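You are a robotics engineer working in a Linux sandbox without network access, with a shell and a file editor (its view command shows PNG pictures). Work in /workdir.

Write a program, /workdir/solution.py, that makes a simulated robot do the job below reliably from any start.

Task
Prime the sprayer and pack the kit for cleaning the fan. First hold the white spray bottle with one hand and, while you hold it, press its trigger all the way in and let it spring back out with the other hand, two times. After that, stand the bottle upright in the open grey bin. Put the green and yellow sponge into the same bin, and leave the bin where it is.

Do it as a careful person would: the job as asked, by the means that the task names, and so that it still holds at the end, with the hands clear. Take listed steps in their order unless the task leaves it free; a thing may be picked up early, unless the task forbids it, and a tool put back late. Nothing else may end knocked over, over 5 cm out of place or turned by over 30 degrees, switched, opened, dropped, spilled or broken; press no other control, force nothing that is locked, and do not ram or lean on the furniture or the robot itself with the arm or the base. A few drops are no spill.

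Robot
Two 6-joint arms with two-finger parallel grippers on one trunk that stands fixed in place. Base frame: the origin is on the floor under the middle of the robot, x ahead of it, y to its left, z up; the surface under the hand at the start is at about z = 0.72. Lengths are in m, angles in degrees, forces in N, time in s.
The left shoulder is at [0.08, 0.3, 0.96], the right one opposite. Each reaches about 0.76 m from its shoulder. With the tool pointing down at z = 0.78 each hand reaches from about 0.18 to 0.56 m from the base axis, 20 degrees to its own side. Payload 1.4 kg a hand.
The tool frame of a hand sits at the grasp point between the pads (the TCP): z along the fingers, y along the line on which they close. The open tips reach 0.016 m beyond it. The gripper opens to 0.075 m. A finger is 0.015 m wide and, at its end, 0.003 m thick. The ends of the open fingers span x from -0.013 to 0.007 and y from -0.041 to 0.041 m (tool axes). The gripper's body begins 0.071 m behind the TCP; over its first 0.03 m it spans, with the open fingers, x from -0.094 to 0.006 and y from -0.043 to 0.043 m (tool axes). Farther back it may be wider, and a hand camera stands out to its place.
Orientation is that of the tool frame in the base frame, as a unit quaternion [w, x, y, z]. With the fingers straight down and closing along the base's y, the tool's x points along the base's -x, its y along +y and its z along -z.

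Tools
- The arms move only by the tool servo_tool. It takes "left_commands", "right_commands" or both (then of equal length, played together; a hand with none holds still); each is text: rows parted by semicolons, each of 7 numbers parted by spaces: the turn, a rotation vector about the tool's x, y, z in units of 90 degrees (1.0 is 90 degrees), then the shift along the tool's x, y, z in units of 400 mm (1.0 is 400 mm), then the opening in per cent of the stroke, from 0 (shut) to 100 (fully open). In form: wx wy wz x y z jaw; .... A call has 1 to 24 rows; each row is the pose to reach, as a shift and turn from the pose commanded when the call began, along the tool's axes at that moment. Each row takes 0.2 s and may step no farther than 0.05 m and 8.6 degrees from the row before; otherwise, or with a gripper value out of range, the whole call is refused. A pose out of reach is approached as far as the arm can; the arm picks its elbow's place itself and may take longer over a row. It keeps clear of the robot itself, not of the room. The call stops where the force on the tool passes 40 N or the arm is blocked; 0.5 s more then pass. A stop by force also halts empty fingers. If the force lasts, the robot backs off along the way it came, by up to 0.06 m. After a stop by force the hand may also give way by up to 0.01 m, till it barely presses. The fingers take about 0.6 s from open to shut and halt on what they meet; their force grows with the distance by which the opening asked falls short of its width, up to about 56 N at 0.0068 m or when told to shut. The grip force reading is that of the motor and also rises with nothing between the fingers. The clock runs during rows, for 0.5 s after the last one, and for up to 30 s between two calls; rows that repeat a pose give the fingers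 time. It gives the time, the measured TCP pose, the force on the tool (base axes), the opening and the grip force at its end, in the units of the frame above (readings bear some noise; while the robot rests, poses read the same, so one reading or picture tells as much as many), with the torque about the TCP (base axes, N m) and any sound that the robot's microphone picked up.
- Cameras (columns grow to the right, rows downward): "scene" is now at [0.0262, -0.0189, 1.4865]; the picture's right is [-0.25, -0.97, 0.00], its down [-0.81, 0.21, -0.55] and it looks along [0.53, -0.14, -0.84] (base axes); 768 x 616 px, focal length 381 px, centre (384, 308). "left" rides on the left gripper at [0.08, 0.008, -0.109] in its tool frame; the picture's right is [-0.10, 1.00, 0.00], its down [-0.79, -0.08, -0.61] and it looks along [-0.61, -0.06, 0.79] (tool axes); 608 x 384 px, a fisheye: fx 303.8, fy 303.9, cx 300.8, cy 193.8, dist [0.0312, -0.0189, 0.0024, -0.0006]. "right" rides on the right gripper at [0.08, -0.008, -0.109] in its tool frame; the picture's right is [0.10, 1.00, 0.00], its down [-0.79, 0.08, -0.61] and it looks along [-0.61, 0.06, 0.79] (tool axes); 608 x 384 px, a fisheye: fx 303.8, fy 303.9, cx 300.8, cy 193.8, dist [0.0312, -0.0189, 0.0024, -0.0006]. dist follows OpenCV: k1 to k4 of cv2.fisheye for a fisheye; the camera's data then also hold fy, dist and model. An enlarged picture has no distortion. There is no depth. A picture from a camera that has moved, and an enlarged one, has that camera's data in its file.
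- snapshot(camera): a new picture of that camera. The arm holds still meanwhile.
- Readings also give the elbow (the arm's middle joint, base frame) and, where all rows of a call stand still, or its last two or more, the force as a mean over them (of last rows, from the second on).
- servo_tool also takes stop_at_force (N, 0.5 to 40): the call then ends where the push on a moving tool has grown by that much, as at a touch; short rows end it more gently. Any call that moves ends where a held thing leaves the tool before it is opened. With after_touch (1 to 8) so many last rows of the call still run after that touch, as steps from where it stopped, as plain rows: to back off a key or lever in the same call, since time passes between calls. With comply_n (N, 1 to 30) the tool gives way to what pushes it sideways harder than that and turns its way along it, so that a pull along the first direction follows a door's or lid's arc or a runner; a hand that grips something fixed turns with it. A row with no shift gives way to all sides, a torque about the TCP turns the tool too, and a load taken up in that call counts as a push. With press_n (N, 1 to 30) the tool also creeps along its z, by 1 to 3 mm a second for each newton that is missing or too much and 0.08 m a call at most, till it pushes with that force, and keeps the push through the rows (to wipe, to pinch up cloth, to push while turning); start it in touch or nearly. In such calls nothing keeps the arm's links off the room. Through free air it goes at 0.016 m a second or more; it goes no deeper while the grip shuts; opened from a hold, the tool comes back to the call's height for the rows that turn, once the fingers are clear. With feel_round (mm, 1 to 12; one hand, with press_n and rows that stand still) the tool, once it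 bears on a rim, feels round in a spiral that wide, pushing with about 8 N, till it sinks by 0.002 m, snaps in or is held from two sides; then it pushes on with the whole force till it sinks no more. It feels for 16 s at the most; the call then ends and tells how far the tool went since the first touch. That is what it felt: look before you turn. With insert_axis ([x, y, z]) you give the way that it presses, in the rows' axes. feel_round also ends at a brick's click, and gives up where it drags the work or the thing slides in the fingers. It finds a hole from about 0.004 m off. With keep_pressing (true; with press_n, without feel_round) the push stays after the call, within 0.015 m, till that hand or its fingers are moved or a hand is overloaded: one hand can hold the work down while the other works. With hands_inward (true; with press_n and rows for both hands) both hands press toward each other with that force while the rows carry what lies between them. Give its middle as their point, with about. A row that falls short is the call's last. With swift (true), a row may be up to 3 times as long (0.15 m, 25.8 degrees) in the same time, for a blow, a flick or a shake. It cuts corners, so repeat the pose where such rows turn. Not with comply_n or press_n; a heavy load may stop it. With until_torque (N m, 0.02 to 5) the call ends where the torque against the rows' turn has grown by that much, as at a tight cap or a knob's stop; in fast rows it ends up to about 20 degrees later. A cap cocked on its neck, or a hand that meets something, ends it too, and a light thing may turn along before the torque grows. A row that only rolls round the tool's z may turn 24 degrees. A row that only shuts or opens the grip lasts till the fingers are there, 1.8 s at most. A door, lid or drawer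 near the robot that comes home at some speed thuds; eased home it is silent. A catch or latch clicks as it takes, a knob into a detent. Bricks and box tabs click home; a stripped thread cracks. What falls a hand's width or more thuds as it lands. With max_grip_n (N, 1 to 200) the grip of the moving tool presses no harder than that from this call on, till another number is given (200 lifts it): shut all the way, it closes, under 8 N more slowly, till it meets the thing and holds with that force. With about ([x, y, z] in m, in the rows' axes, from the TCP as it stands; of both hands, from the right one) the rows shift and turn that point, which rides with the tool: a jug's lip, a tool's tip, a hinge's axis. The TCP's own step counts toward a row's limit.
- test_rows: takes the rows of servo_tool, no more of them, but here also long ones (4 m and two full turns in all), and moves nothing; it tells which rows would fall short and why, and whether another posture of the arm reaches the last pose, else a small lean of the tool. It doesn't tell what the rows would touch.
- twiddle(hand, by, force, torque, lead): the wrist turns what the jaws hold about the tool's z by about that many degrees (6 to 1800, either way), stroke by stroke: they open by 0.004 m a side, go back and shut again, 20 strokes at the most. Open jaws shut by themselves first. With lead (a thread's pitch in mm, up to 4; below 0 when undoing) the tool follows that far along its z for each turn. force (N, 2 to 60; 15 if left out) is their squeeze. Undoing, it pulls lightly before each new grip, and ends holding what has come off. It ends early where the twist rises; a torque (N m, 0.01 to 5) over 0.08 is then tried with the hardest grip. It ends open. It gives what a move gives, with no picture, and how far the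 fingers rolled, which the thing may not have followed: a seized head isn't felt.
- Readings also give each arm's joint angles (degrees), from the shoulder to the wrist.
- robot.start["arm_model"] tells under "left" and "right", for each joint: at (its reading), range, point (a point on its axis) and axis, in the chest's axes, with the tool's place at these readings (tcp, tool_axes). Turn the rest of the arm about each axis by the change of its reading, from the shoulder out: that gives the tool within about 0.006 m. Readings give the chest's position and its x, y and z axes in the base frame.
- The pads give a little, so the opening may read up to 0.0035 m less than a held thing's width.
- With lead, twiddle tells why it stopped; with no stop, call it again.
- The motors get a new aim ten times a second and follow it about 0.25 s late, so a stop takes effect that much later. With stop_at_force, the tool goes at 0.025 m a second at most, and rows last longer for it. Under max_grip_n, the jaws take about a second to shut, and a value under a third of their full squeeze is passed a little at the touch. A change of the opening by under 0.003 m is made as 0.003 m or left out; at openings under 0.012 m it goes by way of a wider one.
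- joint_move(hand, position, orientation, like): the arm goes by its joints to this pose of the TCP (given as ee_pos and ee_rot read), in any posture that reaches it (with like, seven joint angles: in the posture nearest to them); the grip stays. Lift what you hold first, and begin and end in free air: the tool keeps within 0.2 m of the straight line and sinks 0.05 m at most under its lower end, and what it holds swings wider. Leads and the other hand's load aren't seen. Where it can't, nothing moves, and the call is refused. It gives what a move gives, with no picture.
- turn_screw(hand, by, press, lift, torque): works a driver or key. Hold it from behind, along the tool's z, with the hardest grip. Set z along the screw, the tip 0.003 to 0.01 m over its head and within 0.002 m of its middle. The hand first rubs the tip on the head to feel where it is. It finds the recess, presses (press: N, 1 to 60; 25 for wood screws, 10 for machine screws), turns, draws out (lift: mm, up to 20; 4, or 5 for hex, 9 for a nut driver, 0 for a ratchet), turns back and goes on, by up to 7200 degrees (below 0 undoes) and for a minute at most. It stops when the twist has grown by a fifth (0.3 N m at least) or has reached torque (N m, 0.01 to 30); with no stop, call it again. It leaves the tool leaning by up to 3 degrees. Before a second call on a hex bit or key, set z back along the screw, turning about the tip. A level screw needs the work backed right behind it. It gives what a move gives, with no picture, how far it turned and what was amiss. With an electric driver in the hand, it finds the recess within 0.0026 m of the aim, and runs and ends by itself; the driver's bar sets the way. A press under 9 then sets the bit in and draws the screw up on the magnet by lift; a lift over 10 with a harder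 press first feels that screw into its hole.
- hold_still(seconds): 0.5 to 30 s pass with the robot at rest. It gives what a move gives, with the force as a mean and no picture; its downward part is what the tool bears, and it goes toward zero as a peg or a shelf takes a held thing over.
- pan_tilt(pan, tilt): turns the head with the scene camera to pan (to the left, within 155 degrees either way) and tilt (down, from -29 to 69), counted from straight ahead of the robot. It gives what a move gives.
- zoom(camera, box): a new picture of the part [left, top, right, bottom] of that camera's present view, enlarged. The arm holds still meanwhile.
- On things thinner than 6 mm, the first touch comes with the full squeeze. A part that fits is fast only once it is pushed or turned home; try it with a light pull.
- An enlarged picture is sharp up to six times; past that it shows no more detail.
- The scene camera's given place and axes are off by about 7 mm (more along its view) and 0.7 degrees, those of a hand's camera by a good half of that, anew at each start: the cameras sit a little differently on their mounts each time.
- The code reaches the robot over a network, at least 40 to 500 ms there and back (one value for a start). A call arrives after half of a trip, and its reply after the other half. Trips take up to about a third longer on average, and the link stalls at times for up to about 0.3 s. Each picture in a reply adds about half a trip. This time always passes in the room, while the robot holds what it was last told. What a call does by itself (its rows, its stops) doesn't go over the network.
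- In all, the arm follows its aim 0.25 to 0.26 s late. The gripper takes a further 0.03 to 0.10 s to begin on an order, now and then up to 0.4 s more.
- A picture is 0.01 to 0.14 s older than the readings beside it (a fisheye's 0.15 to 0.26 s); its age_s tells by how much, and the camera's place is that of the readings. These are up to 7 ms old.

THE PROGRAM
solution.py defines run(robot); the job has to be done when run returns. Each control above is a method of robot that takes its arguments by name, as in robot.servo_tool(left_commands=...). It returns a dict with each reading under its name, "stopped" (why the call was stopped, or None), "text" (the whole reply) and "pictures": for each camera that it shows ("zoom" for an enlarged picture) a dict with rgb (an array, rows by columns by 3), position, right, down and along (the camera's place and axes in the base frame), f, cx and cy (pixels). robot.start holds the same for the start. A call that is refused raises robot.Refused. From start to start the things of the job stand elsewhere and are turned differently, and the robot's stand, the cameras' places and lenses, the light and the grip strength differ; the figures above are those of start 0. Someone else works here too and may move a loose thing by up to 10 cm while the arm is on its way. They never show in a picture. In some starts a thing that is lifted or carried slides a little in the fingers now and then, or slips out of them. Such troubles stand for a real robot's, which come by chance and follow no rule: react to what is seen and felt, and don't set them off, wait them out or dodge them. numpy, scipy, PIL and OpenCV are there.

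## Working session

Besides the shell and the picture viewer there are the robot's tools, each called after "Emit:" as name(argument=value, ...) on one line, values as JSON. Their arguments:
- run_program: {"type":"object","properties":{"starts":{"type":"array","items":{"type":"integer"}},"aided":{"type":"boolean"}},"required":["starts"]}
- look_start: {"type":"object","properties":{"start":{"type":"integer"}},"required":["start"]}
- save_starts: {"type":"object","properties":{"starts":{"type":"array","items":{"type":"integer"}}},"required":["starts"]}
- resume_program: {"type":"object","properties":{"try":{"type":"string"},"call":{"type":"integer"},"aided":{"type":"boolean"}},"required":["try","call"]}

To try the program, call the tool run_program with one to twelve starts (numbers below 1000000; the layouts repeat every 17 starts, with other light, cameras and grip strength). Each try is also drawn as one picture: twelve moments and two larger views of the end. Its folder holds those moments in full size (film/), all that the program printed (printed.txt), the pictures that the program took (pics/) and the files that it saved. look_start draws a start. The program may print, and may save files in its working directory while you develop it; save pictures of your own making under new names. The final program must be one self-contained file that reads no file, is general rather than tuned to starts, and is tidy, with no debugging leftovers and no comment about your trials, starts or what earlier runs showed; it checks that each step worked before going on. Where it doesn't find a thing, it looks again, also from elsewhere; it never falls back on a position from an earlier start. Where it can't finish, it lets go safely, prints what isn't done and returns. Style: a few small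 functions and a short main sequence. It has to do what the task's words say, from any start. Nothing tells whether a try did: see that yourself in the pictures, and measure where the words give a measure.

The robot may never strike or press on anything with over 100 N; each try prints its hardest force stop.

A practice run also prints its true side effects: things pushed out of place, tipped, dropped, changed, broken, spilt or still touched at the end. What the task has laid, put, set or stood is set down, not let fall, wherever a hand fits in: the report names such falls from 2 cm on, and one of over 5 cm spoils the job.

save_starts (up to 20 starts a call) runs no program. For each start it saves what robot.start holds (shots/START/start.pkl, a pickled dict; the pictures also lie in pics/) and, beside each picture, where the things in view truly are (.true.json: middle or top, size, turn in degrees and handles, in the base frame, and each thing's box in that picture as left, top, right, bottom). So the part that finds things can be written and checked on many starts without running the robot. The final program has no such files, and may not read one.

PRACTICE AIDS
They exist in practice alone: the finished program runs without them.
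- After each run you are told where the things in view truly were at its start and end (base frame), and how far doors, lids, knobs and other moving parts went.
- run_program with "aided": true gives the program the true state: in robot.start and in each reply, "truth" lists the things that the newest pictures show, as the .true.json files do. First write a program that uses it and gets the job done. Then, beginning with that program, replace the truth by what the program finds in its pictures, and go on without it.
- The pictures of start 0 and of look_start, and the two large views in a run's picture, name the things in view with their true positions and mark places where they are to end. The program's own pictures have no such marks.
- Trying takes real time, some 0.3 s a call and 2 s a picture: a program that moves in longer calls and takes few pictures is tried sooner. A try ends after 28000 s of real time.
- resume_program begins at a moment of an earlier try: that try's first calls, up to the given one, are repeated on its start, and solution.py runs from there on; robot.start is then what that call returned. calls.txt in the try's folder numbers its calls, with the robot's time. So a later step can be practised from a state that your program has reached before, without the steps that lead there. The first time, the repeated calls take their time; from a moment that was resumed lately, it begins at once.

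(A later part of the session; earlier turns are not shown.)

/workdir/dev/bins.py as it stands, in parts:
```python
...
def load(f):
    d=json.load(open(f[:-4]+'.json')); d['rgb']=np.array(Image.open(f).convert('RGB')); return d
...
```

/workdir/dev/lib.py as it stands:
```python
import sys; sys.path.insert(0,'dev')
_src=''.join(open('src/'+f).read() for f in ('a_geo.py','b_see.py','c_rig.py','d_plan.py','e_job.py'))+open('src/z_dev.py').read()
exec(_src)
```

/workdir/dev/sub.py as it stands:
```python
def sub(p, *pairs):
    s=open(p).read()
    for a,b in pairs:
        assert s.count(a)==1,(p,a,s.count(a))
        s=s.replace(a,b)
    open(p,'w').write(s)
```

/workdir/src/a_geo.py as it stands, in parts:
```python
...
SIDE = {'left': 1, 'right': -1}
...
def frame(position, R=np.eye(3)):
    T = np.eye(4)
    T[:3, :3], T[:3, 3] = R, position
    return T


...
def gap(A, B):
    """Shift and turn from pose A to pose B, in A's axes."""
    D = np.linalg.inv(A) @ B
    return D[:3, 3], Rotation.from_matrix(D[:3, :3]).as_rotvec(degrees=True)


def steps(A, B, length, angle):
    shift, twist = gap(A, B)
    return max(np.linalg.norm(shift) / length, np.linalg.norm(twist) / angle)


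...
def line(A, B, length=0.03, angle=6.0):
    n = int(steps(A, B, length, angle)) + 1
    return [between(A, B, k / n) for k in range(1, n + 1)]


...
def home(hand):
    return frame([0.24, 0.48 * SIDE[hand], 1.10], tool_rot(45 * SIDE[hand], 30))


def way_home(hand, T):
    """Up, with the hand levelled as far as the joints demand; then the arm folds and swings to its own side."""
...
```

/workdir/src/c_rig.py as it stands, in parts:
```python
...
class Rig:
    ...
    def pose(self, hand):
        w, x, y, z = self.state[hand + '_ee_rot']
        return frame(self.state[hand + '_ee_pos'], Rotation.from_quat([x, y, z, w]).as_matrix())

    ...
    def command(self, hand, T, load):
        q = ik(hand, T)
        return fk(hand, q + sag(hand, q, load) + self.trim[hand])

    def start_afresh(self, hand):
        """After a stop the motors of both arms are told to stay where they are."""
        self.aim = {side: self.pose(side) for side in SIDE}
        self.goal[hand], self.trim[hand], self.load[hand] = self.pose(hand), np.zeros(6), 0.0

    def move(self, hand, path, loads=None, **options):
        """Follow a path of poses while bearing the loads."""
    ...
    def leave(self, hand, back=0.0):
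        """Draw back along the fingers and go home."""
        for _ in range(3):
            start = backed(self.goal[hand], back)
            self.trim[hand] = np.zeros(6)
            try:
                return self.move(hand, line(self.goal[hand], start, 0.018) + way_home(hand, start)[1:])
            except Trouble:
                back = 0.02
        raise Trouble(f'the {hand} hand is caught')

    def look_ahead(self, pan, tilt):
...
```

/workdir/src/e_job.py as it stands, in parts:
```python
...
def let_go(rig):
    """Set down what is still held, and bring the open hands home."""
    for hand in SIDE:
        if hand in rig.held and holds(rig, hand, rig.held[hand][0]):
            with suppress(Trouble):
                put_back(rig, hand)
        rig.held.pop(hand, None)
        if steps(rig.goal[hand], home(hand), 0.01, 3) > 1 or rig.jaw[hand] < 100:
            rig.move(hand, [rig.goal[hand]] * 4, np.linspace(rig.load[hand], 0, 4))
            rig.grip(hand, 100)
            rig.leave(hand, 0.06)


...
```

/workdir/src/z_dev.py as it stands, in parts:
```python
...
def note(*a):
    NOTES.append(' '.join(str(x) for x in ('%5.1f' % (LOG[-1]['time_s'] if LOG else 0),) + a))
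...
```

```bash
cd /workdir; cat src/d_plan.py; cat build.py dev/log.py dev/brief.py
```

```text
# ------------------------------------------------------------------ planning

HAND_BALLS = np.array([  # x, y, z and radius in the tool's frame
    *((x, side * y, z, r) for side in (1, -1) for x, y, z, r in
      [(0, 0.039, 0.008, 0.008), (-0.015, 0.044, -0.025, 0.018), (-0.02, 0.042, -0.05, 0.022), (-0.06, 0.042, -0.05, 0.022)]),
    (-0.044, 0, -0.085, 0.055), (-0.044, 0, -0.13, 0.045), (0.04, 0, -0.115, 0.012), (0.085, 0, -0.12, 0.02)])
STANDOFF, HOLD_HEIGHT, CARRY_HEIGHT = 0.10, 0.025, 0.04
BOTTLE_BERTH, BIN_FRONT = np.array([0.048, -0.008, 0]), -0.111


def distance(thing, T, points):
    """From points to the box round a thing."""
    beyond = np.abs(point(np.linalg.inv(T), points) - [0, 0, thing.size[2] / 2]) - thing.size / 2
    return np.linalg.norm(np.maximum(beyond, 0), axis=-1)


def others(rig, thing):
    seen = [(t, rig.places[t.name]) for t in (BIN, BOTTLE, SPONGE) if t is not thing and t.name in rig.places]
    return seen + [(PLATE, np.eye(4))]


def hand_room(hand, T, obstacles):
    """The least distance of the hand and forearm from the obstacles."""
    elbow, wrist, knuckle = joints(hand, ik(hand, T))[0][2:5]
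    centres = np.vstack([point(T, HAND_BALLS[:, :3]), knuckle, np.linspace(wrist, elbow, 4)])
    radii = np.r_[HAND_BALLS[:, 3], [0.045] * 5]
    return min((distance(thing, place, centres) - radii).min() for thing, place in obstacles)


def foot_room(thing, T, obstacles):
    """The least distance of the thing's foot from the obstacles."""
    rim = np.array(list(product((-0.5, -0.25, 0, 0.25, 0.5), (-0.5, 0, 0.5), (0.02,)))) * thing.size
    return min(distance(other, place, point(T, rim)).min() for other, place in obstacles)


def way_room(rig, thing, T, spot):
    return min(foot_room(thing, between(T, spot, part), others(rig, thing)) for part in np.linspace(0.2, 1, 7))


def grips(thing, final):
    """Tool poses in the thing's frame, across the bottle's head or the sponge's width, from either end."""
    if thing is BOTTLE:
        height, pitches = 0.253, (30, 35, 40, 45)
    else:
        height, pitches = 0.023, (53, 58) if final else (55, 65, 75, 85)
    return [frame([0, 0, height], tool_rot(end, pitch)) for end in (0, 180) for pitch in pitches]


def effort(rig, hand, thing, T):
    """Cost of taking up or setting down the thing with the tool at T."""
    cost = max(strain(hand, raised(T, CARRY_HEIGHT), thing.weight), strain(hand, T), strain(hand, backed(T, STANDOFF)))
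    if cost == np.inf:
        return cost
    room = min(hand_room(hand, backed(T, back), others(rig, thing)) for back in np.linspace(0, STANDOFF, 4))
    return cost + 0.03 * ramp(room, 0.04, 0.012) if room > 0.012 else np.inf


def viewpoint(rig, hand, thing, T, grip):
    """The grip itself, or one swung aside where the bottle's white tail would hide its collar from the camera."""
    if thing is not BOTTLE or grip[0, 2] < 0.3:
        return grip
    views = [(effort(rig, hand, thing, T @ view) - abs(aside) / 800 + abs(ik(hand, T @ view)[4]) / 5000, view)
             for aside in (50, -50, 38, -38, 26, -26) for view in [frame(grip[:3, 3], tool_rot(aside, 30))]]
    return min(views, key=lambda option: option[0])[1]


def pinch_grip(T):
    """Where the left hand, coming from its own side, has the trigger and the collar between its fingers."""
    side = np.sign(point(np.linalg.inv(T), first_joint('left'))[1])
    return frame([0.0155, 0.007 * side, 0.196], tool_rot(-90 * side, 0))


def in_bin(rig, thing):
    """The thing's place in the bin's frame, or None if it is outside."""
    p = gap(rig.places['bin'], rig.places[thing.name])[0]
    return p if (np.abs(p[:2]) < BIN.size[:2] / 2).all() else None


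def sponge_berth(rig):
    """Midway between the bin's front wall and the bottle."""
    bottle = in_bin(rig, BOTTLE)[0] - BOTTLE.size[0] / 2
    return rig.places['bin'] @ frame([np.clip((BIN_FRONT + bottle) / 2, -0.062, -0.05), 0.002, 0])


def lengthwise(place, grip):
    """The held thing's pose at a place, with the fingers pointing along the place's x."""
    return spun(place, 0 if grip[0, 2] > 0 else 180)


def way_in(place, grip):
    """Tool poses for the held bottle: high beside the bin, over its middle, and just above its far end."""
    stations = [((-0.04, 0.135, 0.16), 8), ((-0.04, -0.008, 0.16), 5), (BOTTLE_BERTH + [0, 0, HOLD_HEIGHT], 1)]
    return [in_reach('right', lengthwise(place @ frame(p), grip) @ grip, BOTTLE.weight, most) for p, most in stations]


def way_over(rig, hand, thing, start, end, spot):
    """Corners for carrying the thing low over the table, a little higher where something lies in the way."""
    height = CARRY_HEIGHT + 0.03 * (way_room(rig, thing, rig.places[thing.name], spot) < 0.015)
    high = [in_reach(hand, raised(between(start, end, part), height), thing.weight, 4) for part in (0, 0.5, 1)]
    return [raised(start, HOLD_HEIGHT), *high, raised(end, HOLD_HEIGHT)]


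def passable(rig, hand, thing, start, grip, spot):
    corners = way_over(rig, hand, thing, start, spot @ grip, spot)
    return all(strain(hand, T, thing.weight) < 0.11 for T in smooth(corners, 0.04))


def final_grip(rig, thing, T):
    """The right hand's best grip for the rest of the job, with the cost of taking it."""
    options = []
    for grip in grips(thing, final=True):
        cost = later = effort(rig, 'right', thing, T @ grip)
        if thing is BOTTLE and cost < np.inf:
            later = max(strain('right', pose, thing.weight) for pose in way_in(rig.places['bin'], grip))
        options.append((max(cost, later) + 0.1 * cost, cost if later < np.inf else later, grip))
    return min(options, key=lambda option: option[0])[1:]


def free_spots(rig, thing):
    """Poses on the table beside the bin where the thing has room, each with a cost for tightness and distance."""
    T = rig.places[thing.name]
    for x, y in product(np.arange(-0.11, 0.08, 0.03), np.arange(0.15, 0.46, 0.025)):
        p = point(rig.bench, [x, y, 0])
        for heading in range(-15, 91, 15):
            spot = frame(p, rot('z', heading))
            room = foot_room(thing, spot, others(rig, thing))
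            if room > 0.02 and np.linalg.norm((p - first_joint('right'))[:2]) < 0.66:
                tight = 0.03 * ramp(room, 0.05, 0.02) + 0.01 * ramp(way_room(rig, thing, T, spot), 0.02, 0)
                yield tight + 0.01 * (x < -0.1) + 0.02 * np.linalg.norm(p - T[:3, 3]), spot


def ranked(options):
    return [option[1:] for option in sorted(options, key=lambda option: option[0]) if option[0] < np.inf]


def priming_spot(rig, grip):
    """Where the right hand holds the bottle with ease and the left hand can get at its trigger."""
    options = []
    for cost, spot in free_spots(rig, BOTTLE):
        spot = lengthwise(spot, grip)
        pinch = raised(spot, HOLD_HEIGHT) @ pinch_grip(spot)
        cost += effort(rig, 'right', BOTTLE, spot @ grip) + strain('left', pinch) + strain('left', backed(pinch, STANDOFF))
        swing, *_, bend, _ = ik('left', backed(pinch, STANDOFF))
        options.append((cost + 0.03 * (bend / 90) ** 2 + 0.03 * ramp(swing, -68, -85), spot))
    for spot, in ranked(options):
        if passable(rig, 'right', BOTTLE, rig.places['bottle'] @ grip, grip, spot):
            return spot
    raise Trouble('there is no room to prime the bottle')


def plan_relay(rig, thing, bound):
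    """Hand, grip, twist and spot for bringing the thing to where the final grip costs less than the bound, or None.

    With a twist the jaws close askew on the bottle's head and so turn it into line with the hand.
    """
    T, plans = rig.places[thing.name], []
    spots = [(cost, final_grip(rig, thing, spot)[0], spot) for cost, spot in free_spots(rig, thing)]
    spots = [(cost + final, spun(spot, flip)) for cost, final, spot in spots for flip in (0, 180) if final < bound]
    twists = (0, 12, -12, 24, -24, 34, -34) if thing is BOTTLE else (0,)
    for hand, grip in product(SIDE, grips(thing, final=False)):
        first, twist = min((effort(rig, hand, thing, spun(T, a) @ grip) + abs(a) / 1000, a) for a in twists)
        for later, spot in spots if first < np.inf else []:
            second = effort(rig, hand, thing, spot @ grip)
            plans.append((first ** 3 + second ** 3 + later ** 3, hand, grip, twist, spot))
    for hand, grip, twist, spot in ranked(plans):
        if passable(rig, hand, thing, spun(T, twist) @ grip, grip, spot):
            return hand, grip, twist, spot
import sys, re
parts = ['a_geo.py', 'b_see.py', 'c_rig.py', 'd_plan.py', 'e_job.py']
src = ''.join(open('src/' + f).read() for f in parts)
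if len(sys.argv) > 1 and sys.argv[1] == 'final':
    src = ''.join(l for l in src.splitlines(True) if '#DEV' not in l)
else:
    for extra in sys.argv[1:]:
        src += '\n' + open(extra).read()
    src += open('src/z_dev.py').read()
open('solution.py', 'w').write(src)
compile(src, 'solution.py', 'exec')
print(len(src.splitlines()), 'lines')
exec(open('dev/lib.py').read())
L=pickle.load(open(sys.argv[1]+'/log.pkl','rb')); t0,t1=map(float,sys.argv[2:4])
for l in L:
    if t0<=l['time_s']<=t1:
        h=l['hand']
        print('%.1f'%l['time_s'],h[0],np.array(l[h+'_ee_pos']),'goal',l['goal'][:3,3],'aim',l['aim'][:3,3],np.array(l[h+'_joint angles']).round(),'F',np.array(l[h+'_wrist_force']).round(),'w',l[h+'_width'],(l['stopped'] or '')[:60],[k for k in l if 'reach' in k or 'sound' in k])
import sys,re
pat=sys.argv[1]
for d in sys.argv[2:]:
    print('==',d)
    for l in open(d+'/notes.txt'):
        if re.search(pat,l): print(l.rstrip()[:150])
```

```bash
cd /workdir; cat runs/025_start15/notes.txt | cut -c1-200; python dev/log.py runs/025_start15 85 150 | cut -c1-260
```

```text
  5.2 mount left [-3.1  4.   0.9] 0.91
 10.4 mount right [ 3.6  2.4 -3.2] 0.95
 10.4 locate bottle [0.463 0.151] -171 0.83 vs truth [-12.  -4.   0.] 1
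 10.4 locate sponge [ 0.454 -0.051] 167 0.95 vs truth [-15.  -9.  -0.] -0
 10.4 locate bin [ 0.436 -0.25 ] 0 0.85 vs truth [-13. -10.   0.] 0
 10.4 final grip bottle 0.074 pitch 30
 10.4 relay bottle left pitch 45 twist 0 [0.354 0.074] 180
 22.2 sight left bottle [24.  2. -3.] [ 1.3 -0.3  0. ] 0.95 vs truth [11. -1. -3.] 1
 24.3 sight left bottle [ 0.  1. -1.] [1.  0.1 0. ] 0.93 vs truth [12. -1. -4.] 1
 28.6 close left [0.486 0.154 0.969] err [-1.  0.  0.] lead 4 w 0.0749 0.2
 30.5 shut left [0.487 0.152 0.968] err [-0. -2. -1.] lead 4 w 0.0239 57.8
 30.5       truth bottle [0.47, 0.151, 0.855] [0.72, 0.991] tilt 1 yaw -172 trig -0.0
 33.6 STOP left stopped in row 11 (left hand): the held thing left the tool; the commanded pose is now the measured one
 33.6 TROUBLE stopped in row 11 (left hand): the held thing left the tool; the commanded pose is now the measured one
 41.1 locate bottle [0.467 0.155] -171 0.82 vs truth [-12.  -3.   0.] 1
 41.1 locate sponge [ 0.454 -0.051] 167 0.95 vs truth [-15.  -9.   0.] -1
 41.1 locate bin [ 0.436 -0.25 ] 1 0.85 vs truth [-13. -10.  -0.] 1
 41.1 final grip bottle 0.074 pitch 30
 41.1 relay bottle left pitch 45 twist 0 [0.354 0.074] 180
 52.8 sight left bottle [23.  1. -3.] [ 1.2 -0.1 -0.1] 0.95 vs truth [11. -2. -3.] 1
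 54.9 sight left bottle [ 0.  2. -1.] [1.3 0.  0.4] 0.94 vs truth [11.  0. -4.] 1
 59.2 close left [0.489 0.159 0.968] err [-2.  1. -1.] lead 6 w 0.0749 0.0
 61.0 shut left [0.49  0.155 0.967] err [-1. -3. -3.] lead 6 w 0.0239 57.9
 61.0       truth bottle [0.474, 0.155, 0.855] [0.72, 0.99] tilt 1 yaw -172 trig -0.0
 65.4 carried left [0.381 0.076 0.998] err [ 4. -2.  4.] lead 40 w 0.0239 57.5
 65.4       truth bottle [0.368, 0.082, 0.877] [0.74, 1.014] tilt 2 yaw 179 trig -0.0
 68.8 down left [0.378 0.076 0.975] err [ 0. -2.  9.] lead 10 w 0.0239 58.3
 68.8       truth bottle [0.368, 0.082, 0.856] [0.719, 0.993] tilt 2 yaw 179 trig -0.0
 70.5 open left [0.377 0.078 0.974] err [-0.  0. -1.] lead 1 w 0.0749 0.1
 70.5       truth bottle [0.372, 0.086, 0.855] [0.72, 0.99] tilt 0 yaw 179 trig -0.0
 76.1 locate bottle [0.365 0.082] 180 0.80 vs truth [-13.  -4.   0.] 1
 76.1 locate sponge [ 0.454 -0.051] 167 0.96 vs truth [-15.  -9.   0.] -1
 76.1 locate bin [ 0.437 -0.25 ] 1 0.85 vs truth [-12. -10.   0.] 1
 76.1 final grip bottle 0.046 pitch 45
 82.7 sight right bottle [19.  8. -6.] [-2.  -1.5 -1.4] 0.93 vs truth [ 7.  4. -6.] -1
 84.8 sight right bottle [-1. -3.  3.] [-2.5 -1.1 -0.6] 0.94 vs truth [ 6.  2. -4.] -1
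 88.9 close right [0.383 0.086 0.97 ] err [ 0. -1.  1.] lead 8 w 0.0749 0.0
 90.8 shut right [0.383 0.09  0.969] err [0. 3. 0.] lead 8 w 0.0239 58.5
 90.8       truth bottle [0.372, 0.088, 0.855] [0.72, 0.991] tilt 1 yaw 179 trig -0.0
 98.8 carried right [0.489 0.082 0.99 ] err [-3.  2. -4.] lead 67 w 0.0236 57.9
 98.8       truth bottle [0.486, 0.07, 0.865] [0.728, 1.002] tilt 2 yaw -104 trig -0.0
 98.8 prime at [0.484 0.081 0.737] -105 [-36.  23. 142. -74.  21.  -1.]
104.4 sight left bottle [ 11. -10.   7.] [ 2.6 -2.9 -0.9] 0.90 vs truth [12. -2. 13.] -2
106.5 sight left bottle [-4.  2. -1.] [ 1.  -0.3  1.9] 0.85 vs truth [ 7. -1. 12.] -0
110.7 close left [0.484 0.058 0.939] err [-2.  1. -0.] lead 3 w 0.0749 0.1
113.9 pinch left [0.486 0.061 0.936] err [-0.  4. -3.] lead 3 w 0.0524 27.3
113.9 holder right [0.493 0.08  0.991] err [ 1.  0. -3.] lead 66 w 0.0239 58.0
113.9       truth bottle [0.495, 0.066, 0.866] [0.728, 1.003] tilt 2 yaw -105 trig 20.0
116.1 pinch left [0.486 0.061 0.937] err [-0.  4. -3.] lead 3 w 0.0524 26.5
116.1 holder right [0.493 0.08  0.991] err [ 1.  0. -3.] lead 66 w 0.0239 58.0
116.1       truth bottle [0.495, 0.066, 0.866] [0.729, 1.003] tilt 2 yaw -105 trig 20.0
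116.1 trigger 20 [0.39 0.43 0.51] [ 10. -13. 194.]
118.3 unpinch left [0.485 0.057 0.938] err [-2. -1. -1.] lead 3 w 0.0749 0.1
118.3       truth bottle [0.495, 0.069, 0.867] [0.73, 1.004] tilt 2 yaw -105 trig -0.0
118.3 trigger 0 [0.72 0.65 0.54] [ 18. -12. 195.]
122.1 pinch left [0.486 0.061 0.935] err [ 0.  4. -4.] lead 3 w 0.0524 27.5
122.1 holder right [0.493 0.081 0.991] err [ 1.  1. -3.] lead 66 w 0.0239 57.6
122.1       truth bottle [0.493, 0.066, 0.866] [0.729, 1.003] tilt 2 yaw -105 trig 20.0
124.3 pinch left [0.486 0.061 0.936] err [ 0.  4. -4.] lead 3 w 0.0524 27.6
124.3 holder right [0.493 0.081 0.991] err [ 1.  1. -3.] lead 66 w 0.0239 57.9
124.3       truth bottle [0.494, 0.066, 0.866] [0.729, 1.003] tilt 2 yaw -105 trig 20.0
124.3 trigger 20 [0.37 0.42 0.49] [ 10. -12. 193.]
126.5 unpinch left [0.485 0.056 0.937] err [-1. -1. -2.] lead 2 w 0.0749 0.1
126.5       truth bottle [0.495, 0.069, 0.867] [0.731, 1.004] tilt 2 yaw -105 trig -0.0
126.5 trigger 0 [0.73 0.65 0.53] [ 19. -13. 192.]
128.9 STOP left left hand out of reach, approached as far as the arm can
144.7 carried right [ 0.504 -0.249  1.014] err [ 1.  4. 20.] lead 42 w 0.0239 58.3
144.7       truth bottle [0.499, -0.243, 0.893] [0.753, 1.033] tilt 6 yaw -179 trig -0.0
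148.1 down right [ 0.509 -0.244  0.981] err [ 6.  9. 16.] lead 19 w 0.0239 57.9
148.1       truth bottle [0.505, -0.24, 0.862] [0.722, 1.002] tilt 5 yaw -179 trig -0.0
149.7 open right [ 0.519 -0.241  0.997] err [16. 13. 17.] lead 26 w 0.0749 0.1
149.7       truth bottle [0.504, -0.233, 0.862] [0.723, 1.001] tilt 4 yaw -179 trig -0.0
154.3 locate bottle [ 0.496 -0.251] 179 0.78 vs truth [-13. -16.  -7.] -2
154.3 locate sponge [ 0.454 -0.051] 167 0.96 vs truth [-15.  -9.   0.] -1
154.3 locate bin [ 0.444 -0.25 ] -0 0.77 vs truth [-13. -11.   0.] 1
154.3 final grip sponge 0.000 pitch 58
163.1 sight right sponge [ 8. 17. -1.] [-0.6 -0.3 -0.6] 0.98 vs truth [-7.  9. -1.] -1
164.9 sight right sponge [ 2. -0. -1.] [-0.9 -0.9 -0.1] 0.98 vs truth [-5.  8. -2.] -1
171.3 close right [ 0.491 -0.011  0.769] err [27. 23. 29.] lead 81 w 0.0749 0.1
177.9 shut right [ 0.497 -0.009  0.77 ] err [32. 24. 29.] lead 85 w 0.0 44.8
177.9       truth sponge [0.483, -0.012, 0.736] 0.752 tilt None yaw -164 trig -0.0
177.9 TROUBLE the right hand has no good hold of the sponge
189.9 locate bottle [ 0.496 -0.251] 179 0.78 vs truth [-13. -16.  -7.] -2
189.9 locate sponge [ 0.463 -0.049] 10 0.96 vs truth [-15.  -8.   0.] 1
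189.9 locate bin [ 0.444 -0.25 ] -0 0.77 vs truth [-13. -11.   0.] 1
189.9 final grip sponge 0.000 pitch 53
198.4 sight right sponge [ 8. 16. -1.] [ 1.   0.2 -1.2] 0.97 vs truth [-7.  8. -1.] -0
200.3 sight right sponge [ 5.  0. -0.] [ 1.2  0.4 -0.6] 0.97 vs truth [-2.  8. -1.] -1
206.6 close right [ 0.505 -0.011  0.773] err [29. 22. 31.] lead 80 w 0.0745 0.0
213.3 shut right [ 0.508 -0.009  0.774] err [32. 24. 32.] lead 83 w 0.0 21.5
213.3       truth sponge [0.478, -0.041, 0.736] 0.752 tilt None yaw -171 trig -0.0
213.3 TROUBLE the right hand has no good hold of the sponge
225.8 locate bottle [ 0.496 -0.25 ] 179 0.77 vs truth [-14. -16.  -7.] -2
225.8 locate sponge [ 0.463 -0.049] 10 0.96 vs truth [-15.  -8.   0.] 1
225.8 locate bin [ 0.444 -0.25 ] -0 0.77 vs truth [-13. -11.   0.] 1
225.8 final grip sponge 0.000 pitch 53
234.3 sight right sponge [ 9. 17. -1.] [ 0.8  0.5 -0.9] 0.97 vs truth [-5.  8. -1.] -0
236.2 sight right sponge [ 3. -1. -2.] [ 0.9  0.4 -0.3] 0.97 vs truth [-2.  7. -3.] -0
242.5 close right [ 0.505 -0.012  0.771] err [29. 22. 31.] lead 80 w 0.0749 0.0
249.0 shut right [ 0.508 -0.009  0.772] err [32. 25. 32.] lead 84 w 0.0 0.0
249.0       truth sponge [0.478, -0.04, 0.736] 0.752 tilt None yaw -170 trig -0.0
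249.0 TROUBLE the right hand has no good hold of the sponge
261.3 locate bottle [ 0.496 -0.251] 179 0.78 vs truth [-13. -16.  -7.] -2
261.3 locate sponge [ 0.463 -0.049] 10 0.96 vs truth [-15.  -9.   0.] -0
261.3 locate bin [ 0.444 -0.249] -0 0.77 vs truth [-13. -10.   0.] 1
261.3 final grip sponge 0.000 pitch 53
269.8 sight right sponge [ 8. 16. -1.] [ 0.2  0.1 -0.3] 0.97 vs truth [-6.  7. -1.] -0
271.7 sight right sponge [ 2. -2. -2.] [ 1.1  0.4 -0.9] 0.98 vs truth [-4.  6. -2.] -1
278.1 close right [ 0.503 -0.011  0.77 ] err [29. 24. 30.] lead 81 w 0.0749 0.0
284.7 shut right [ 0.504 -0.011  0.77 ] err [30. 24. 30.] lead 82 w 0.0 17.5
284.7       truth sponge [0.478, -0.038, 0.736] 0.752 tilt None yaw -166 trig -0.0
284.7 TROUBLE the right hand has no good hold of the sponge
296.8 locate bottle [ 0.496 -0.251] 179 0.78 vs truth [-13. -16.  -7.] -2
296.8 locate sponge [ 0.464 -0.049] 9 0.96 vs truth [-15.  -9.   0.] 1
296.8 locate bin [ 0.444 -0.25 ] -0 0.77 vs truth [-13. -11.  -0.] 1
296.8 final grip sponge 0.000 pitch 53
305.3 sight right sponge [ 9. 17. -1.] [ 0.8  0.4 -0.9] 0.97 vs truth [-7.  7. -1.] -0
307.1 sight right sponge [ 4. -2. -2.] [ 0.9  0.3 -0.3] 0.97 vs truth [-3.  6. -3.] -1
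313.5 close right [ 0.506 -0.012  0.769] err [30. 22. 29.] lead 82 w 0.0749 0.1
320.3 shut right [ 0.508 -0.011  0.769] err [32. 23. 29.] lead 84 w 0.0 44.7
320.3       truth sponge [0.48, -0.026, 0.736] 0.752 tilt None yaw -140 trig -0.0
320.3 TROUBLE the right hand has no good hold of the sponge
332.2 locate bottle [ 0.496 -0.25 ] 179 0.78 vs truth [-13. -16.  -7.] -2
332.2 locate sponge [ 0.465 -0.035] 39 0.97 vs truth [-15.  -8.   0.] 0
332.2 locate bin [ 0.444 -0.25 ] -0 0.77 vs truth [-13. -11.   0.] 1
332.2 final grip sponge 0.030 pitch 58
332.2 relay sponge right pitch 75 twist 0 [ 0.475 -0.025] 30
345.6 mount right [ 3.1  2.2 -3.3] 0.95
345.6 sight right sponge [ 7. 13.  4.] [ 0.6  0.2 -1.6] 0.98 vs truth [-8.  4.  4.] -1
347.4 sight right sponge [ 0.  0. -0.] [ 0.4  0.1 -0.7] 0.98 vs truth [-8.  5.  4.] -2
353.8 close right [ 0.503 -0.     0.778] err [31. 22. 32.] lead 80 w 0.0745 0.1
360.4 shut right [0.504 0.    0.774] err [32. 22. 28.] lead 79 w 0.0 0.1
360.4       truth sponge [0.48, -0.027, 0.736] 0.752 tilt None yaw -141 trig -0.0
360.4 TROUBLE the right hand has no good hold of the sponge
372.3 locate bottle [ 0.496 -0.251] 179 0.78 vs truth [-13. -16.  -7.] -2
372.3 locate sponge [ 0.465 -0.035] 39 0.97 vs truth [-15.  -8.   0.] 0
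372.3 locate bin [ 0.443 -0.249] -1 0.77 vs truth [-14. -10.   0.] 0
372.3 final grip sponge inf pitch 53
372.3 relay sponge right pitch 75 twist 0 [ 0.475 -0.025] 30
386.2 sight right sponge [ 6. 12.  4.] [ 0.5  0.2 -1.8] 0.98 vs truth [-9.  4.  4.] -1
388.1 sight right sponge [ 1.  1. -1.] [ 0.3  0.1 -0.6] 0.98 vs truth [-7.  5.  3.] -2
394.4 close right [0.508 0.002 0.783] err [35. 24. 37.] lead 81 w 0.0749 0.0
401.1 shut right [0.511 0.002 0.78 ] err [38. 24. 34.] lead 81 w 0.0 0.1
401.1       truth sponge [0.48, -0.027, 0.736] 0.752 tilt None yaw -141 trig -0.0
401.1 TROUBLE the right hand has no good hold of the sponge
413.2 locate bottle [ 0.496 -0.251] 179 0.77 vs truth [-14. -16.  -7.] -2
413.2 locate sponge [ 0.465 -0.035] 39 0.97 vs truth [-15.  -8.  -0.] 0
413.2 locate bin [ 0.444 -0.25 ] -0 0.77 vs truth [-13. -11.   0.] 1
413.2 final grip sponge 0.030 pitch 58
413.2 relay sponge right pitch 75 twist 0 [ 0.475 -0.025] 30
427.0 sight right sponge [ 7. 13.  4.] [ 0.6  0.1 -1.6] 0.98 vs truth [-8.  5.  4.] -1
428.9 sight right sponge [-0.  0. -0.] [ 0.4  0.2 -0.7] 0.98 vs truth [-8.  5.  3.] -2
435.5 close right [0.505 0.001 0.781] err [33. 23. 34.] lead 81 w 0.0749 0.2
441.9 shut right [0.506 0.003 0.779] err [34. 25. 32.] lead 82 w 0.0 0.0
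441.9       truth sponge [0.48, -0.027, 0.736] 0.752 tilt None yaw -141 trig -0.0
441.9 TROUBLE the right hand has no good hold of the sponge
453.8 locate bottle [ 0.496 -0.251] 179 0.77 vs truth [-13. -16.  -7.] -2
453.8 locate sponge [ 0.465 -0.035] 39 0.97 vs truth [-15.  -8.   0.] 0
453.8 locate bin [ 0.444 -0.25 ] -0 0.77 vs truth [-13. -11.   0.] 1
453.8 final grip sponge 0.030 pitch 58
453.8 relay sponge right pitch 75 twist 0 [ 0.475 -0.025] 30
468.0 sight right sponge [ 7. 13.  4.] [ 0.6  0.2 -1.6] 0.98 vs truth [-8.  4.  4.] -1
469.9 mount right [ 3.1  2.3 -3.2] 0.96
469.9 sight right sponge [ 0. -0. -1.] [ 0.1  0.  -0.3] 0.98 vs truth [-8.  4.  3.] -2
476.3 close right [0.508 0.003 0.786] err [36. 25. 40.] lead 81 w 0.0749 0.1
482.9 shut right [0.509 0.004 0.782] err [37. 26. 36.] lead 79 w 0.0 18.2
482.9       truth sponge [0.48, -0.027, 0.736] 0.752 tilt None yaw -141 trig -0.0
482.9 TROUBLE the right hand has no good hold of the sponge
494.8 locate bottle [ 0.496 -0.251] 179 0.78 vs truth [-13. -16.  -7.] -2
494.8 locate sponge [ 0.465 -0.035] 39 0.97 vs truth [-15.  -8.   0.] 0
494.8 locate bin [ 0.444 -0.25 ] -0 0.77 vs truth [-13. -11.   0.] 1
494.8 final grip sponge 0.030 pitch 58
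494.8 relay sponge right pitch 75 twist 0 [ 0.475 -0.025] 30
508.3 sight right sponge [ 7. 13.  4.] [ 0.7  0.1 -1.8] 0.98 vs truth [-8.  4.  4.] -1
510.2 sight right sponge [ 1.  1. -2.] [ 0.4  0.2 -0.6] 0.98 vs truth [-7.  5.  3.] -2
516.5 close right [0.507 0.002 0.782] err [34. 24. 36.] lead 81 w 0.0749 0.1
523.1 shut right [0.508 0.003 0.778] err [35. 24. 32.] lead 79 w 0.0 14.8
523.1       truth sponge [0.48, -0.027, 0.736] 0.752 tilt None yaw -141 trig -0.0
523.1 TROUBLE the right hand has no good hold of the sponge
535.1 locate bottle [ 0.497 -0.251] 179 0.78 vs truth [-13. -16.  -7.] -2
535.1 locate sponge [ 0.465 -0.035] 39 0.97 vs truth [-15.  -8.   0.] 0
535.1 locate bin [ 0.444 -0.25 ] -0 0.77 vs truth [-13. -11.   0.] 1
535.1 final grip sponge 0.030 pitch 58
535.1 relay sponge right pitch 75 twist 0 [ 0.475 -0.025] 30
548.3 sight right sponge [ 7. 12.  4.] [ 0.3  0.2 -1.4] 0.98 vs truth [-8.  4.  4.] -1
550.2 sight right sponge [ 1.  1. -1.] [ 0.3  0.1 -0.6] 0.98 vs truth [-8.  5.  3.] -2
556.5 close right [0.504 0.001 0.781] err [32. 23. 35.] lead 81 w 0.0749 0.1
563.1 shut right [0.506 0.001 0.778] err [34. 23. 32.] lead 80 w 0.0 13.1
563.1       truth sponge [0.48, -0.027, 0.736] 0.752 tilt None yaw -141 trig -0.0
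563.1 TROUBLE the right hand has no good hold of the sponge
86.3 r [0.353 0.088 1.005] goal [0.355 0.088 0.997] aim [0.355 0.088 0.997] [ 62.  32.   0.  62.  61. 130.  56.] F [-1.  0.  1.] w 0.0749  []
87.3 r [0.355 0.087 0.996] goal [0.355 0.088 0.997] aim [0.356 0.088 0.99 ] [ 62.  33.   0.  64.  60. 130.  56.] F [-2. -2. -0.] w 0.0749  []
88.9 r [0.383 0.086 0.97 ] goal [0.383 0.087 0.969] aim [0.384 0.086 0.962] [ 59.  35.   0.  67.  52. 128.  52.] F [-1.  0.  2.] w 0.0749  []
90.8 r [0.383 0.09  0.969] goal [0.383 0.087 0.969] aim [0.384 0.086 0.962] [ 59.  35.   0.  67.  51. 128.  52.] F [-0. -0.  2.] w 0.0239  []
97.5 r [0.487 0.083 1.021] goal [0.492 0.08  0.994] aim [0.499 0.093 1.07 ] [ 37.  47.   0.  36.  56.  65. -27.] F [-11.  -7. -12.] w 0.0239  []
98.8 r [0.489 0.082 0.99 ] goal [0.492 0.08  0.994] aim [0.502 0.093 1.055] [ 36.  49.   0.  40.  54.  63. -29.] F [ 7.  4. -5.] w 0.0236  []
104.4 l [0.384 0.094 0.941] goal [0.381 0.095 0.935] aim [0.381 0.095 0.935] [ 45.   9.   0. 162. -81. 120.   1.] F [-1. -1.  3.] w 0.0749  []
106.5 l [0.433 0.074 0.943] goal [0.432 0.073 0.939] aim [0.432 0.073 0.939] [ 40.  19.   0. 152. -83. 114.   2.] F [-3.  1.  2.] w 0.0749  []
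108.0 l [0.448 0.066 0.941] goal [0.447 0.067 0.937] aim [0.447 0.067 0.937] [ 40.  22.   0. 148. -83. 115.   2.] F [-3.  3.  3.] w 0.0749  []
109.0 l [0.448 0.069 0.936] goal [0.447 0.067 0.937] aim [0.447 0.068 0.935] [ 40.  23.   0. 148. -84. 116.   3.] F [-2.  0.  3.] w 0.0749  []
110.7 l [0.484 0.058 0.939] goal [0.486 0.058 0.939] aim [0.486 0.058 0.936] [ 37.  27.   0. 140. -79. 114.   3.] F [-4.  1.  2.] w 0.0749  []
113.9 l [0.486 0.061 0.936] goal [0.486 0.058 0.939] aim [0.486 0.058 0.936] [ 37.  27.   0. 140. -79. 114.   2.] F [-3.  2.  2.] w 0.0524  []
116.1 l [0.486 0.061 0.937] goal [0.486 0.058 0.939] aim [0.486 0.058 0.936] [ 37.  27.   0. 139. -79. 114.   2.] F [-4.  2.  2.] w 0.0524  []
118.3 l [0.485 0.057 0.938] goal [0.486 0.058 0.939] aim [0.486 0.058 0.936] [ 38.  27.   0. 139. -80. 114.   2.] F [-3.  0.  2.] w 0.0749  []
122.1 l [0.486 0.061 0.935] goal [0.486 0.058 0.939] aim [0.486 0.058 0.936] [ 37.  27.   0. 139. -79. 114.   2.] F [-2.  0.  1.] w 0.0524  []
124.3 l [0.486 0.061 0.936] goal [0.486 0.058 0.939] aim [0.486 0.058 0.936] [ 37.  27.   0. 139. -79. 114.   2.] F [-2.  1. -0.] w 0.0524  []
126.5 l [0.485 0.056 0.937] goal [0.486 0.058 0.939] aim [0.486 0.058 0.936] [ 37.  27.   0. 139. -79. 113.   2.] F [-2.  0.  0.] w 0.0749  []
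128.9 l [0.401 0.078 0.937] goal [0.24 0.48 1.1 ] aim [0.33  0.32  1.102] [ 45.  17.   0. 158. -87. 121.   2.] F [ 1. -2. -4.] w 0.0749  ['left hand out of reach, approached as far as the arm can']
134.3 l [0.255 0.464 1.095] goal [0.24 0.48 1.1 ] aim [0.257 0.462 1.1  ] [-41. -43.   0. 123.  41.  89.  -0.] F [ 1. -2. -3.] w 0.0749  []
135.2 l [0.238 0.48  1.096] goal [0.24 0.48 1.1 ] aim [0.24 0.48 1.1 ] [-46. -43.   0. 123.  41.  89.  -0.] F [ 0. -1. -2.] w 0.0749  []
140.6 r [ 0.405 -0.172  1.142] goal [ 0.503 -0.253  0.994] aim [ 0.427 -0.158  1.171] [ 25.  -8.   0.  86.  52. 105.  19.] F [ 4.  3. -2.] w 0.0239  []
144.7 r [ 0.504 -0.249  1.014] goal [ 0.503 -0.253  0.994] aim [ 0.527 -0.251  1.048] [  6.   4.   0. 104.  22.  90.   8.] F [-2. -0. -5.] w 0.0239  []
148.1 r [ 0.509 -0.244  0.981] goal [ 0.503 -0.253  0.965] aim [ 0.503 -0.253  0.965] [  6.   7.   0. 109.  15.  90.   8.] F [-4. -2.  2.] w 0.0239  []
149.7 r [ 0.519 -0.241  0.997] goal [ 0.503 -0.253  0.981] aim [ 0.503 -0.253  0.981] [  6.   7.   0. 106.  15.  90.   8.] F [ 1.  0. -1.] w 0.0749  []
```

```bash
cd /workdir; python - <<'E'
import pickle,glob
seen=0
for d in sorted(glob.glob('runs/*/log.pkl')):
    L=pickle.load(open(d,'rb'))
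    for l in L:
        ks=[k for k in l if 'reach' in k]
        if ks:
            print(d,l['time_s'],[(k,l[k]) for k in ks]); seen+=1
            if '025' in d: print(l['text'])
E
ls runs | tail -30; python - <<'E'
import pickle,glob,collections
c=collections.Counter()
for d in sorted(glob.glob('/workdir/runs/*/log.pkl')):
    L=pickle.load(open(d,'rb'))
    for l in L:
        for k in l: c[k]+=1
        if l['stopped']: print(d[14:26], l['time_s'], l['stopped'][:160])
print(c)
E
```

```text
runs/004_start13/log.pkl 1.9 [('left hand out of reach, approached as far as the arm can', 'row 6 (row 6: joint 4 at its end (1 is at the shoulder); short by 0.016 m and 0.0 degrees)')]
runs/004_start9/log.pkl 1.5 [('left hand out of reach, approached as far as the arm can', 'row 4 (row 4: joint 4 at its end (1 is at the shoulder); short by 0.014 m and 0.0 degrees)')]
runs/018_start15/log.pkl 179.8 [('left hand out of reach, approached as far as the arm can', "row 23 (row 23: the arm would meet the robot's body; short by 0.004 m and 0.0 degrees)")]
runs/018_start15/log.pkl 182.2 [('left hand out of reach, approached as far as the arm can', "row 1 (row 1: the arm would meet the robot's body; short by 0.015 m and 0.0 degrees)")]
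runs/018_start15/log.pkl 183.1 [('left hand out of reach, approached as far as the arm can', "row 1 (row 1: the arm would meet the robot's body; short by 0.01 m and 0.0 degrees)")]
runs/018_start15/log.pkl 184.0 [('left hand out of reach, approached as far as the arm can', "row 1 (row 1: the arm would meet the robot's body; short by 0.01 m and 0.0 degrees)")]
runs/022_start6/log.pkl 145.0 [('right hand out of reach, approached as far as the arm can', "row 4 (row 4: the arm can't take that pose from this posture; short by 0.019 m and 4.0 degrees)")]
runs/025_start15/log.pkl 128.9 [('left hand out of reach, approached as far as the arm can', 'row 6 (row 6: joint 4 at its end (1 is at the shoulder); short by 0.009 m and 1.0 degrees)')]
time_s: 128.9
left_ee_pos: [0.4007, 0.0777, 0.9372]
left_ee_rot: [0.71, 0.064, 0.693, -0.11]
left_wrist_force: [1.4, -1.6, -3.8]
left_wrist_torque: [0.02, -0.07, -0.01]
left_width: 0.0749
left_grasp_force: 0.2
left_joint angles: [45.0, 17.3, 0.0, 157.9, -87.2, 120.8, 2.4]
left_elbow: [0.1299, 0.2299, 1.2118]
left hand out of reach, approached as far as the arm can: row 6 (row 6: joint 4 at its end (1 is at the shoulder); short by 0.009 m and 1.0 degrees)
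right_ee_pos: [0.4938, 0.0822, 0.9927]
right_ee_rot: [0.306, -0.561, 0.732, 0.235]
right_wrist_force: [5.1, 3.7, -6.8]
right_wrist_torque: [0.14, -0.04, 0.02]
right_width: 0.0239
right_grasp_force: 57.2
right_joint angles: [35.9, 48.5, 0.0, 40.5, 52.7, 63.3, -29.7]
right_elbow: [0.236, -0.1721, 1.1349]
left joints allow a turn about the tool's z of: [40.0, -10.0]
chest position: [0.0002, -0.0001, 0.9599]
chest axes: [[1.0, 0.0, -0.0001], [0.0, 1.0, 0.0], [0.0001, 0.0, 1.0]]
head pan, tilt: [5.3, 55.7]
017_start15
018_start15
019_start13
020_start0
020_start2
020_start5
020_start6
021_start0
021_start1
021_start2
021_start3
021_start4
021_start5
022_start1
022_start10
022_start2
022_start5
022_start6
022_start7
022_start8
022_start9
023_start1
024_start9
025_start11
025_start12
025_start13
025_start14
025_start15
025_start16
025_start6
006_start3/l 36.0 stopped in row 2 (left hand): the force on the tool passed its limit at 43 N (the readings are from after the stop); the commanded pose is now the measured one
007_start16/ 28.2 stopped in row 5 (right hand): the held thing left the tool; the commanded pose is now the measured one
012_start16/ 42.1 stopped in row 2 (right hand): the arm was blocked; the commanded pose is now the measured one
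014_start16/ 42.9 stopped in row 3 (right hand): the arm was blocked (hand on something outside); the commanded pose is now the measured one
014_start16/ 64.6 stopped in row 2 (right hand): the force on the tool passed its limit at 40 N (the readings are from after the stop); the commanded pose is now the measured one
014_start16/ 77.3 stopped in row 2 (right hand): the force on the tool passed its limit at 40 N (the readings are from after the stop); the commanded pose is now the measured one
015_start15/ 33.0 stopped in row 14 (left hand): the held thing left the tool; the commanded pose is now the measured one
016_start15/ 36.0 stopped in row 2 (left hand): the held thing left the tool; the commanded pose is now the measured one
018_start15/ 70.8 stopped in row 7 (right hand): the held thing left the tool; the commanded pose is now the measured one
018_start15/ 102.5 stopped in row 15 (left hand): the force on the tool passed its limit at 40 N (the readings are from after the stop); the commanded pose is now the measured one
018_start15/ 141.0 stopped in row 13 (left hand): the force on the tool passed its limit at 43 N (the readings are from after the stop); the commanded pose is now the measured one
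020_start2/l 80.9 stopped in row 9 (right hand): the held thing left the tool; the commanded pose is now the measured one
021_start0/l 36.0 stopped in row 11 (left hand): the held thing left the tool; the commanded pose is now the measured one
021_start0/l 69.7 stopped in row 10 (left hand): the held thing left the tool; the commanded pose is now the measured one
021_start3/l 70.8 stopped in row 9 (right hand): the held thing left the tool; the commanded pose is now the measured one
021_start4/l 76.4 stopped in row 9 (right hand): the held thing left the tool; the commanded pose is now the measured one
021_start4/l 105.0 stopped in row 11 (right hand): the held thing left the tool; the commanded pose is now the measured one
022_start1/l 70.9 stopped in row 11 (right hand): the held thing left the tool; the commanded pose is now the measured one
022_start1/l 99.5 stopped in row 10 (right hand): the held thing left the tool; the commanded pose is now the measured one
022_start6/l 111.6 stopped in row 24 (left hand): the arm was blocked (hand on the other arm); the commanded pose is now the measured one
025_start15/ 33.6 stopped in row 11 (left hand): the held thing left the tool; the commanded pose is now the measured one
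Counter({'stopped': 2500, 'text': 2500, 'truth': 2500, 'time_s': 2387, 'left_ee_pos': 2387, 'left_ee_rot': 2387, 'left_wrist_force': 2387, 'left_wrist_torque': 2387, 'left_width': 2387, 'left_grasp_force': 2387, 'left_joint angles': 2387, 'left_elbow': 2387, 'right_ee_pos': 2387, 'right_ee_rot': 2387, 'right_wrist_force': 2387, 'right_wrist_torque': 2387, 'right_width': 2387, 'right_grasp_force': 2387, 'right_joint angles': 2387, 'right_elbow': 2387, 'chest position': 2387, 'chest axes': 2387, 'head pan, tilt': 2387, 'aim': 2305, 'hand': 2214, 'goal': 2214, 'load': 2214, 'trim': 2214, "right joints allow a turn about the tool's z of": 1366, "left joints allow a turn about the tool's z of": 1035, 'left_mean force': 562, 'right_mean force': 562, 'pictures': 286, 'stops so far': 115, 'name': 91, 'taken': 57, 'heard': 50, '5.91 times; it has an f, cx and cy of its own': 16, '3.61 times; it has an f, cx and cy of its own': 9, 'left hand out of reach, approached as far as the arm can': 7, '4.09 times; it has an f, cx and cy of its own': 7, '3.62 times; it has an f, cx and cy of its own': 7, '4.11 times; it has an f, cx and cy of its own': 7, '2.79 times; it has an f, cx and cy of its own': 4, 'stopped in row 2 (right hand)': 3, 'stopped in row 9 (right hand)': 3, '3.84 times; it has an f, cx and cy of its own': 2, '4.08 times; it has an f, cx and cy of its own': 2, 'stopped in row 2 (left hand)': 2, 'stopped in row 11 (left hand)': 2, 'stopped in row 11 (right hand)': 2, '4.80 times; it has an f, cx and cy of its own': 1, '1.61 times; it has an f, cx and cy of its own': 1, 'stopped in row 5 (right hand)': 1, 'stopped in row 3 (right hand)': 1, 'stopped in row 14 (left hand)': 1, 'stopped in row 7 (right hand)': 1, 'stopped in row 15 (left hand)': 1, 'stopped in row 13 (left hand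)': 1, 'stopped in row 10 (left hand)': 1, 'stopped in row 10 (right hand)': 1, 'stopped in row 24 (left hand)': 1, 'right hand out of reach, approached as far as the arm can': 1})
```

```bash
cd /workdir; cat > solution.py <<'E'
import numpy as np
def rows(ps): return '; '.join('0 0 0 %.5f %.5f %.5f 100' % tuple(np.array(p)/0.4) for p in ps)
def show(tag, s):
    print(tag, s['time_s'], s['left_ee_pos'], s['left_ee_rot'], s['right_ee_pos'], s['stopped'], [(k, s[k]) for k in s if 'reach' in k])
def run(robot):
    show('start', robot.start)
    # tool x = -base x ; go forward far beyond reach
    s = robot.servo_tool(left_commands=rows([(-0.04*k, 0, 0) for k in range(1, 13)])); show('out', s)
    s = robot.servo_tool(left_commands=rows([(0, 0, 0)]*3)); show('still', s)
    s = robot.servo_tool(left_commands=rows([(0.025*k, 0, 0) for k in range(1, 5)])); show('back 0.1', s)
    s = robot.servo_tool(left_commands=rows([(0.025*k, 0, 0) for k in range(1, 5)])); show('back 0.1', s)
    s = robot.servo_tool(left_commands=rows([(0, 0, -0.045*k) for k in range(1, 13)])); show('up', s)
    s = robot.servo_tool(left_commands=rows([(0, 0, 0)]*3)); show('still', s)
    s = robot.servo_tool(left_commands=rows([(0, 0, 0.025*k) for k in range(1, 5)])); show('down 0.1', s)
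E
```

```text
(no output)
```

Emit:
run_program(starts=[0], aided=true)

```text
start 0: the program ran to its end; ended at 9 s after 7 calls; force stops 0; side effects: none; picture: runs/026_start0/film.png
truly, at the start (base frame, m): spray bottle middle [0.621, 0.105, 0.855], turned 15.0 degrees; spray bottle trigger middle [0.585, 0.096, 0.945], turned to -0.0 degrees (shut 0.0, open 20.0); parts bin middle [0.549, -0.34, 0.784], turned -90.0 degrees; sponge middle [0.431, -0.112, 0.736]; speed knob middle [0.726, -0.05, 0.737], turned -50.0 degrees
truly, at the end (base frame, m): spray bottle middle [0.621, 0.105, 0.855], turned 15.0 degrees; spray bottle trigger middle [0.585, 0.096, 0.945], turned to -0.0 degrees (shut 0.0, open 20.0); parts bin middle [0.549, -0.34, 0.784], turned -90.0 degrees; sponge middle [0.431, -0.112, 0.736]; speed knob middle [0.726, -0.05, 0.737], turned -50.0 degrees
truly, parts that move: spray bottle trigger turns from 0 (shut) to 20 (open) degrees: -0 at the start, -0 to -0 on the way, -0 at the end
start 0.0 [0.398, 0.3009, 0.8856] [0.002, 0.002, 1.0, 0.002] [0.3976, -0.3029, 0.8845] None []
out 1.4 [0.5399, 0.2999, 0.8886] [0.044, 0.002, 0.999, 0.003] [0.3977, -0.3032, 0.8845] None [('left hand out of reach, approached as far as the arm can', 'row 4 (row 4: joint 4 at its end (1 is at the shoulder); short by 0.036 m and 0.0 degrees)')]
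still 2.5 [0.5413, 0.3003, 0.8893] [0.047, 0.002, 0.999, 0.002] [0.3977, -0.3032, 0.8845] None []
back 0.1 3.9 [0.4246, 0.3, 0.8832] [-0.001, 0.002, 1.0, 0.003] [0.3977, -0.3032, 0.8845] None []
back 0.1 5.2 [0.3231, 0.2991, 0.8826] [-0.003, 0.003, 1.0, 0.002] [0.3977, -0.3031, 0.8845] None []
up 6.6 [0.3223, 0.2996, 1.0322] [0.003, 0.003, 1.0, 0.003] [0.3977, -0.3032, 0.8845] None [('left hand out of reach, approached as far as the arm can', 'row 4 (row 4: joint 4 at its end (1 is at the shoulder); short by 0.032 m and 0.0 degrees)')]
still 7.8 [0.3222, 0.2998, 1.0323] [0.003, 0.003, 1.0, 0.003] [0.3977, -0.3032, 0.8845] None []
down 0.1 9.1 [0.3253, 0.3002, 0.9352] [0.009, 0.003, 1.0, 0.003] [0.3977, -0.3032, 0.8845] None []
```

```bash
cd /workdir; python - <<'E'
exec(open('dev/sub.py').read())
sub('src/c_rig.py',
('''        """After a stop the motors of both arms are told to stay where they are."""
        self.aim = {side: self.pose(side) for side in SIDE}
        self.goal[hand], self.trim[hand], self.load[hand] = self.pose(hand), np.zeros(6), 0.0
''','''        """A stop tells the motors of both arms to stay where they are; an arm out of reach stays as far as it got."""
        self.goal[hand], self.trim[hand] = self.pose(hand), np.zeros(6)
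        if self.state['stopped']:
            self.aim, self.load[hand] = {side: self.pose(side) for side in SIDE}, 0.0
        else:
            self.aim[hand] = self.command(hand, self.goal[hand], self.load[hand])
'''),
('''            try:
                return self.move(hand, line(self.goal[hand], start, 0.018) + way_home(hand, start)[1:])
            except Trouble:
                back = 0.02
''','''            with suppress(Trouble):
                self.move(hand, line(self.goal[hand], start, 0.018) + way_home(hand, start)[1:])
                if steps(self.aim[hand], self.pose(hand), 0.015, 4) > 1:
                    note('RESYNC', hand, gap(self.aim[hand], self.pose(hand)))  #DEV
                    self.aim[hand] = self.pose(hand)
                return
            back = 0.02
'''))
E
python - <<'E'
exec(open('/workdir/dev/lib.py').read())
import glob
out=[]
for d in sorted(glob.glob('/workdir/runs/02[125]*/log.pkl')):
    if '025_start15' in d: continue
    L=pickle.load(open(d,'rb'))
    for l in L:
        h=l['hand']
        if np.abs(l['aim']-home(h)).max()<1e-3:
            w,x,y,z=l[h+'_ee_rot']; T=frame(l[h+'_ee_pos'],Rotation.from_quat([x,y,z,w]).as_matrix())
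            s,t=gap(l['aim'],T); out.append((np.linalg.norm(s)*1000,np.linalg.norm(t)))
out=np.array(out); print(len(out), np.percentile(out,[50,90,99,100],axis=0))
E
python build.py
```

```text
149 [[ 2.074  0.492]
 [ 4.242  0.811]
 [23.545  3.53 ]
 [54.714  6.181]]
1061 lines
```

```bash
cd /workdir; sed -i 's/self.pose(hand), 0.015, 4) > 1/self.pose(hand), 0.01, 2) > 1/' src/c_rig.py; python build.py
```

```text
1061 lines
```

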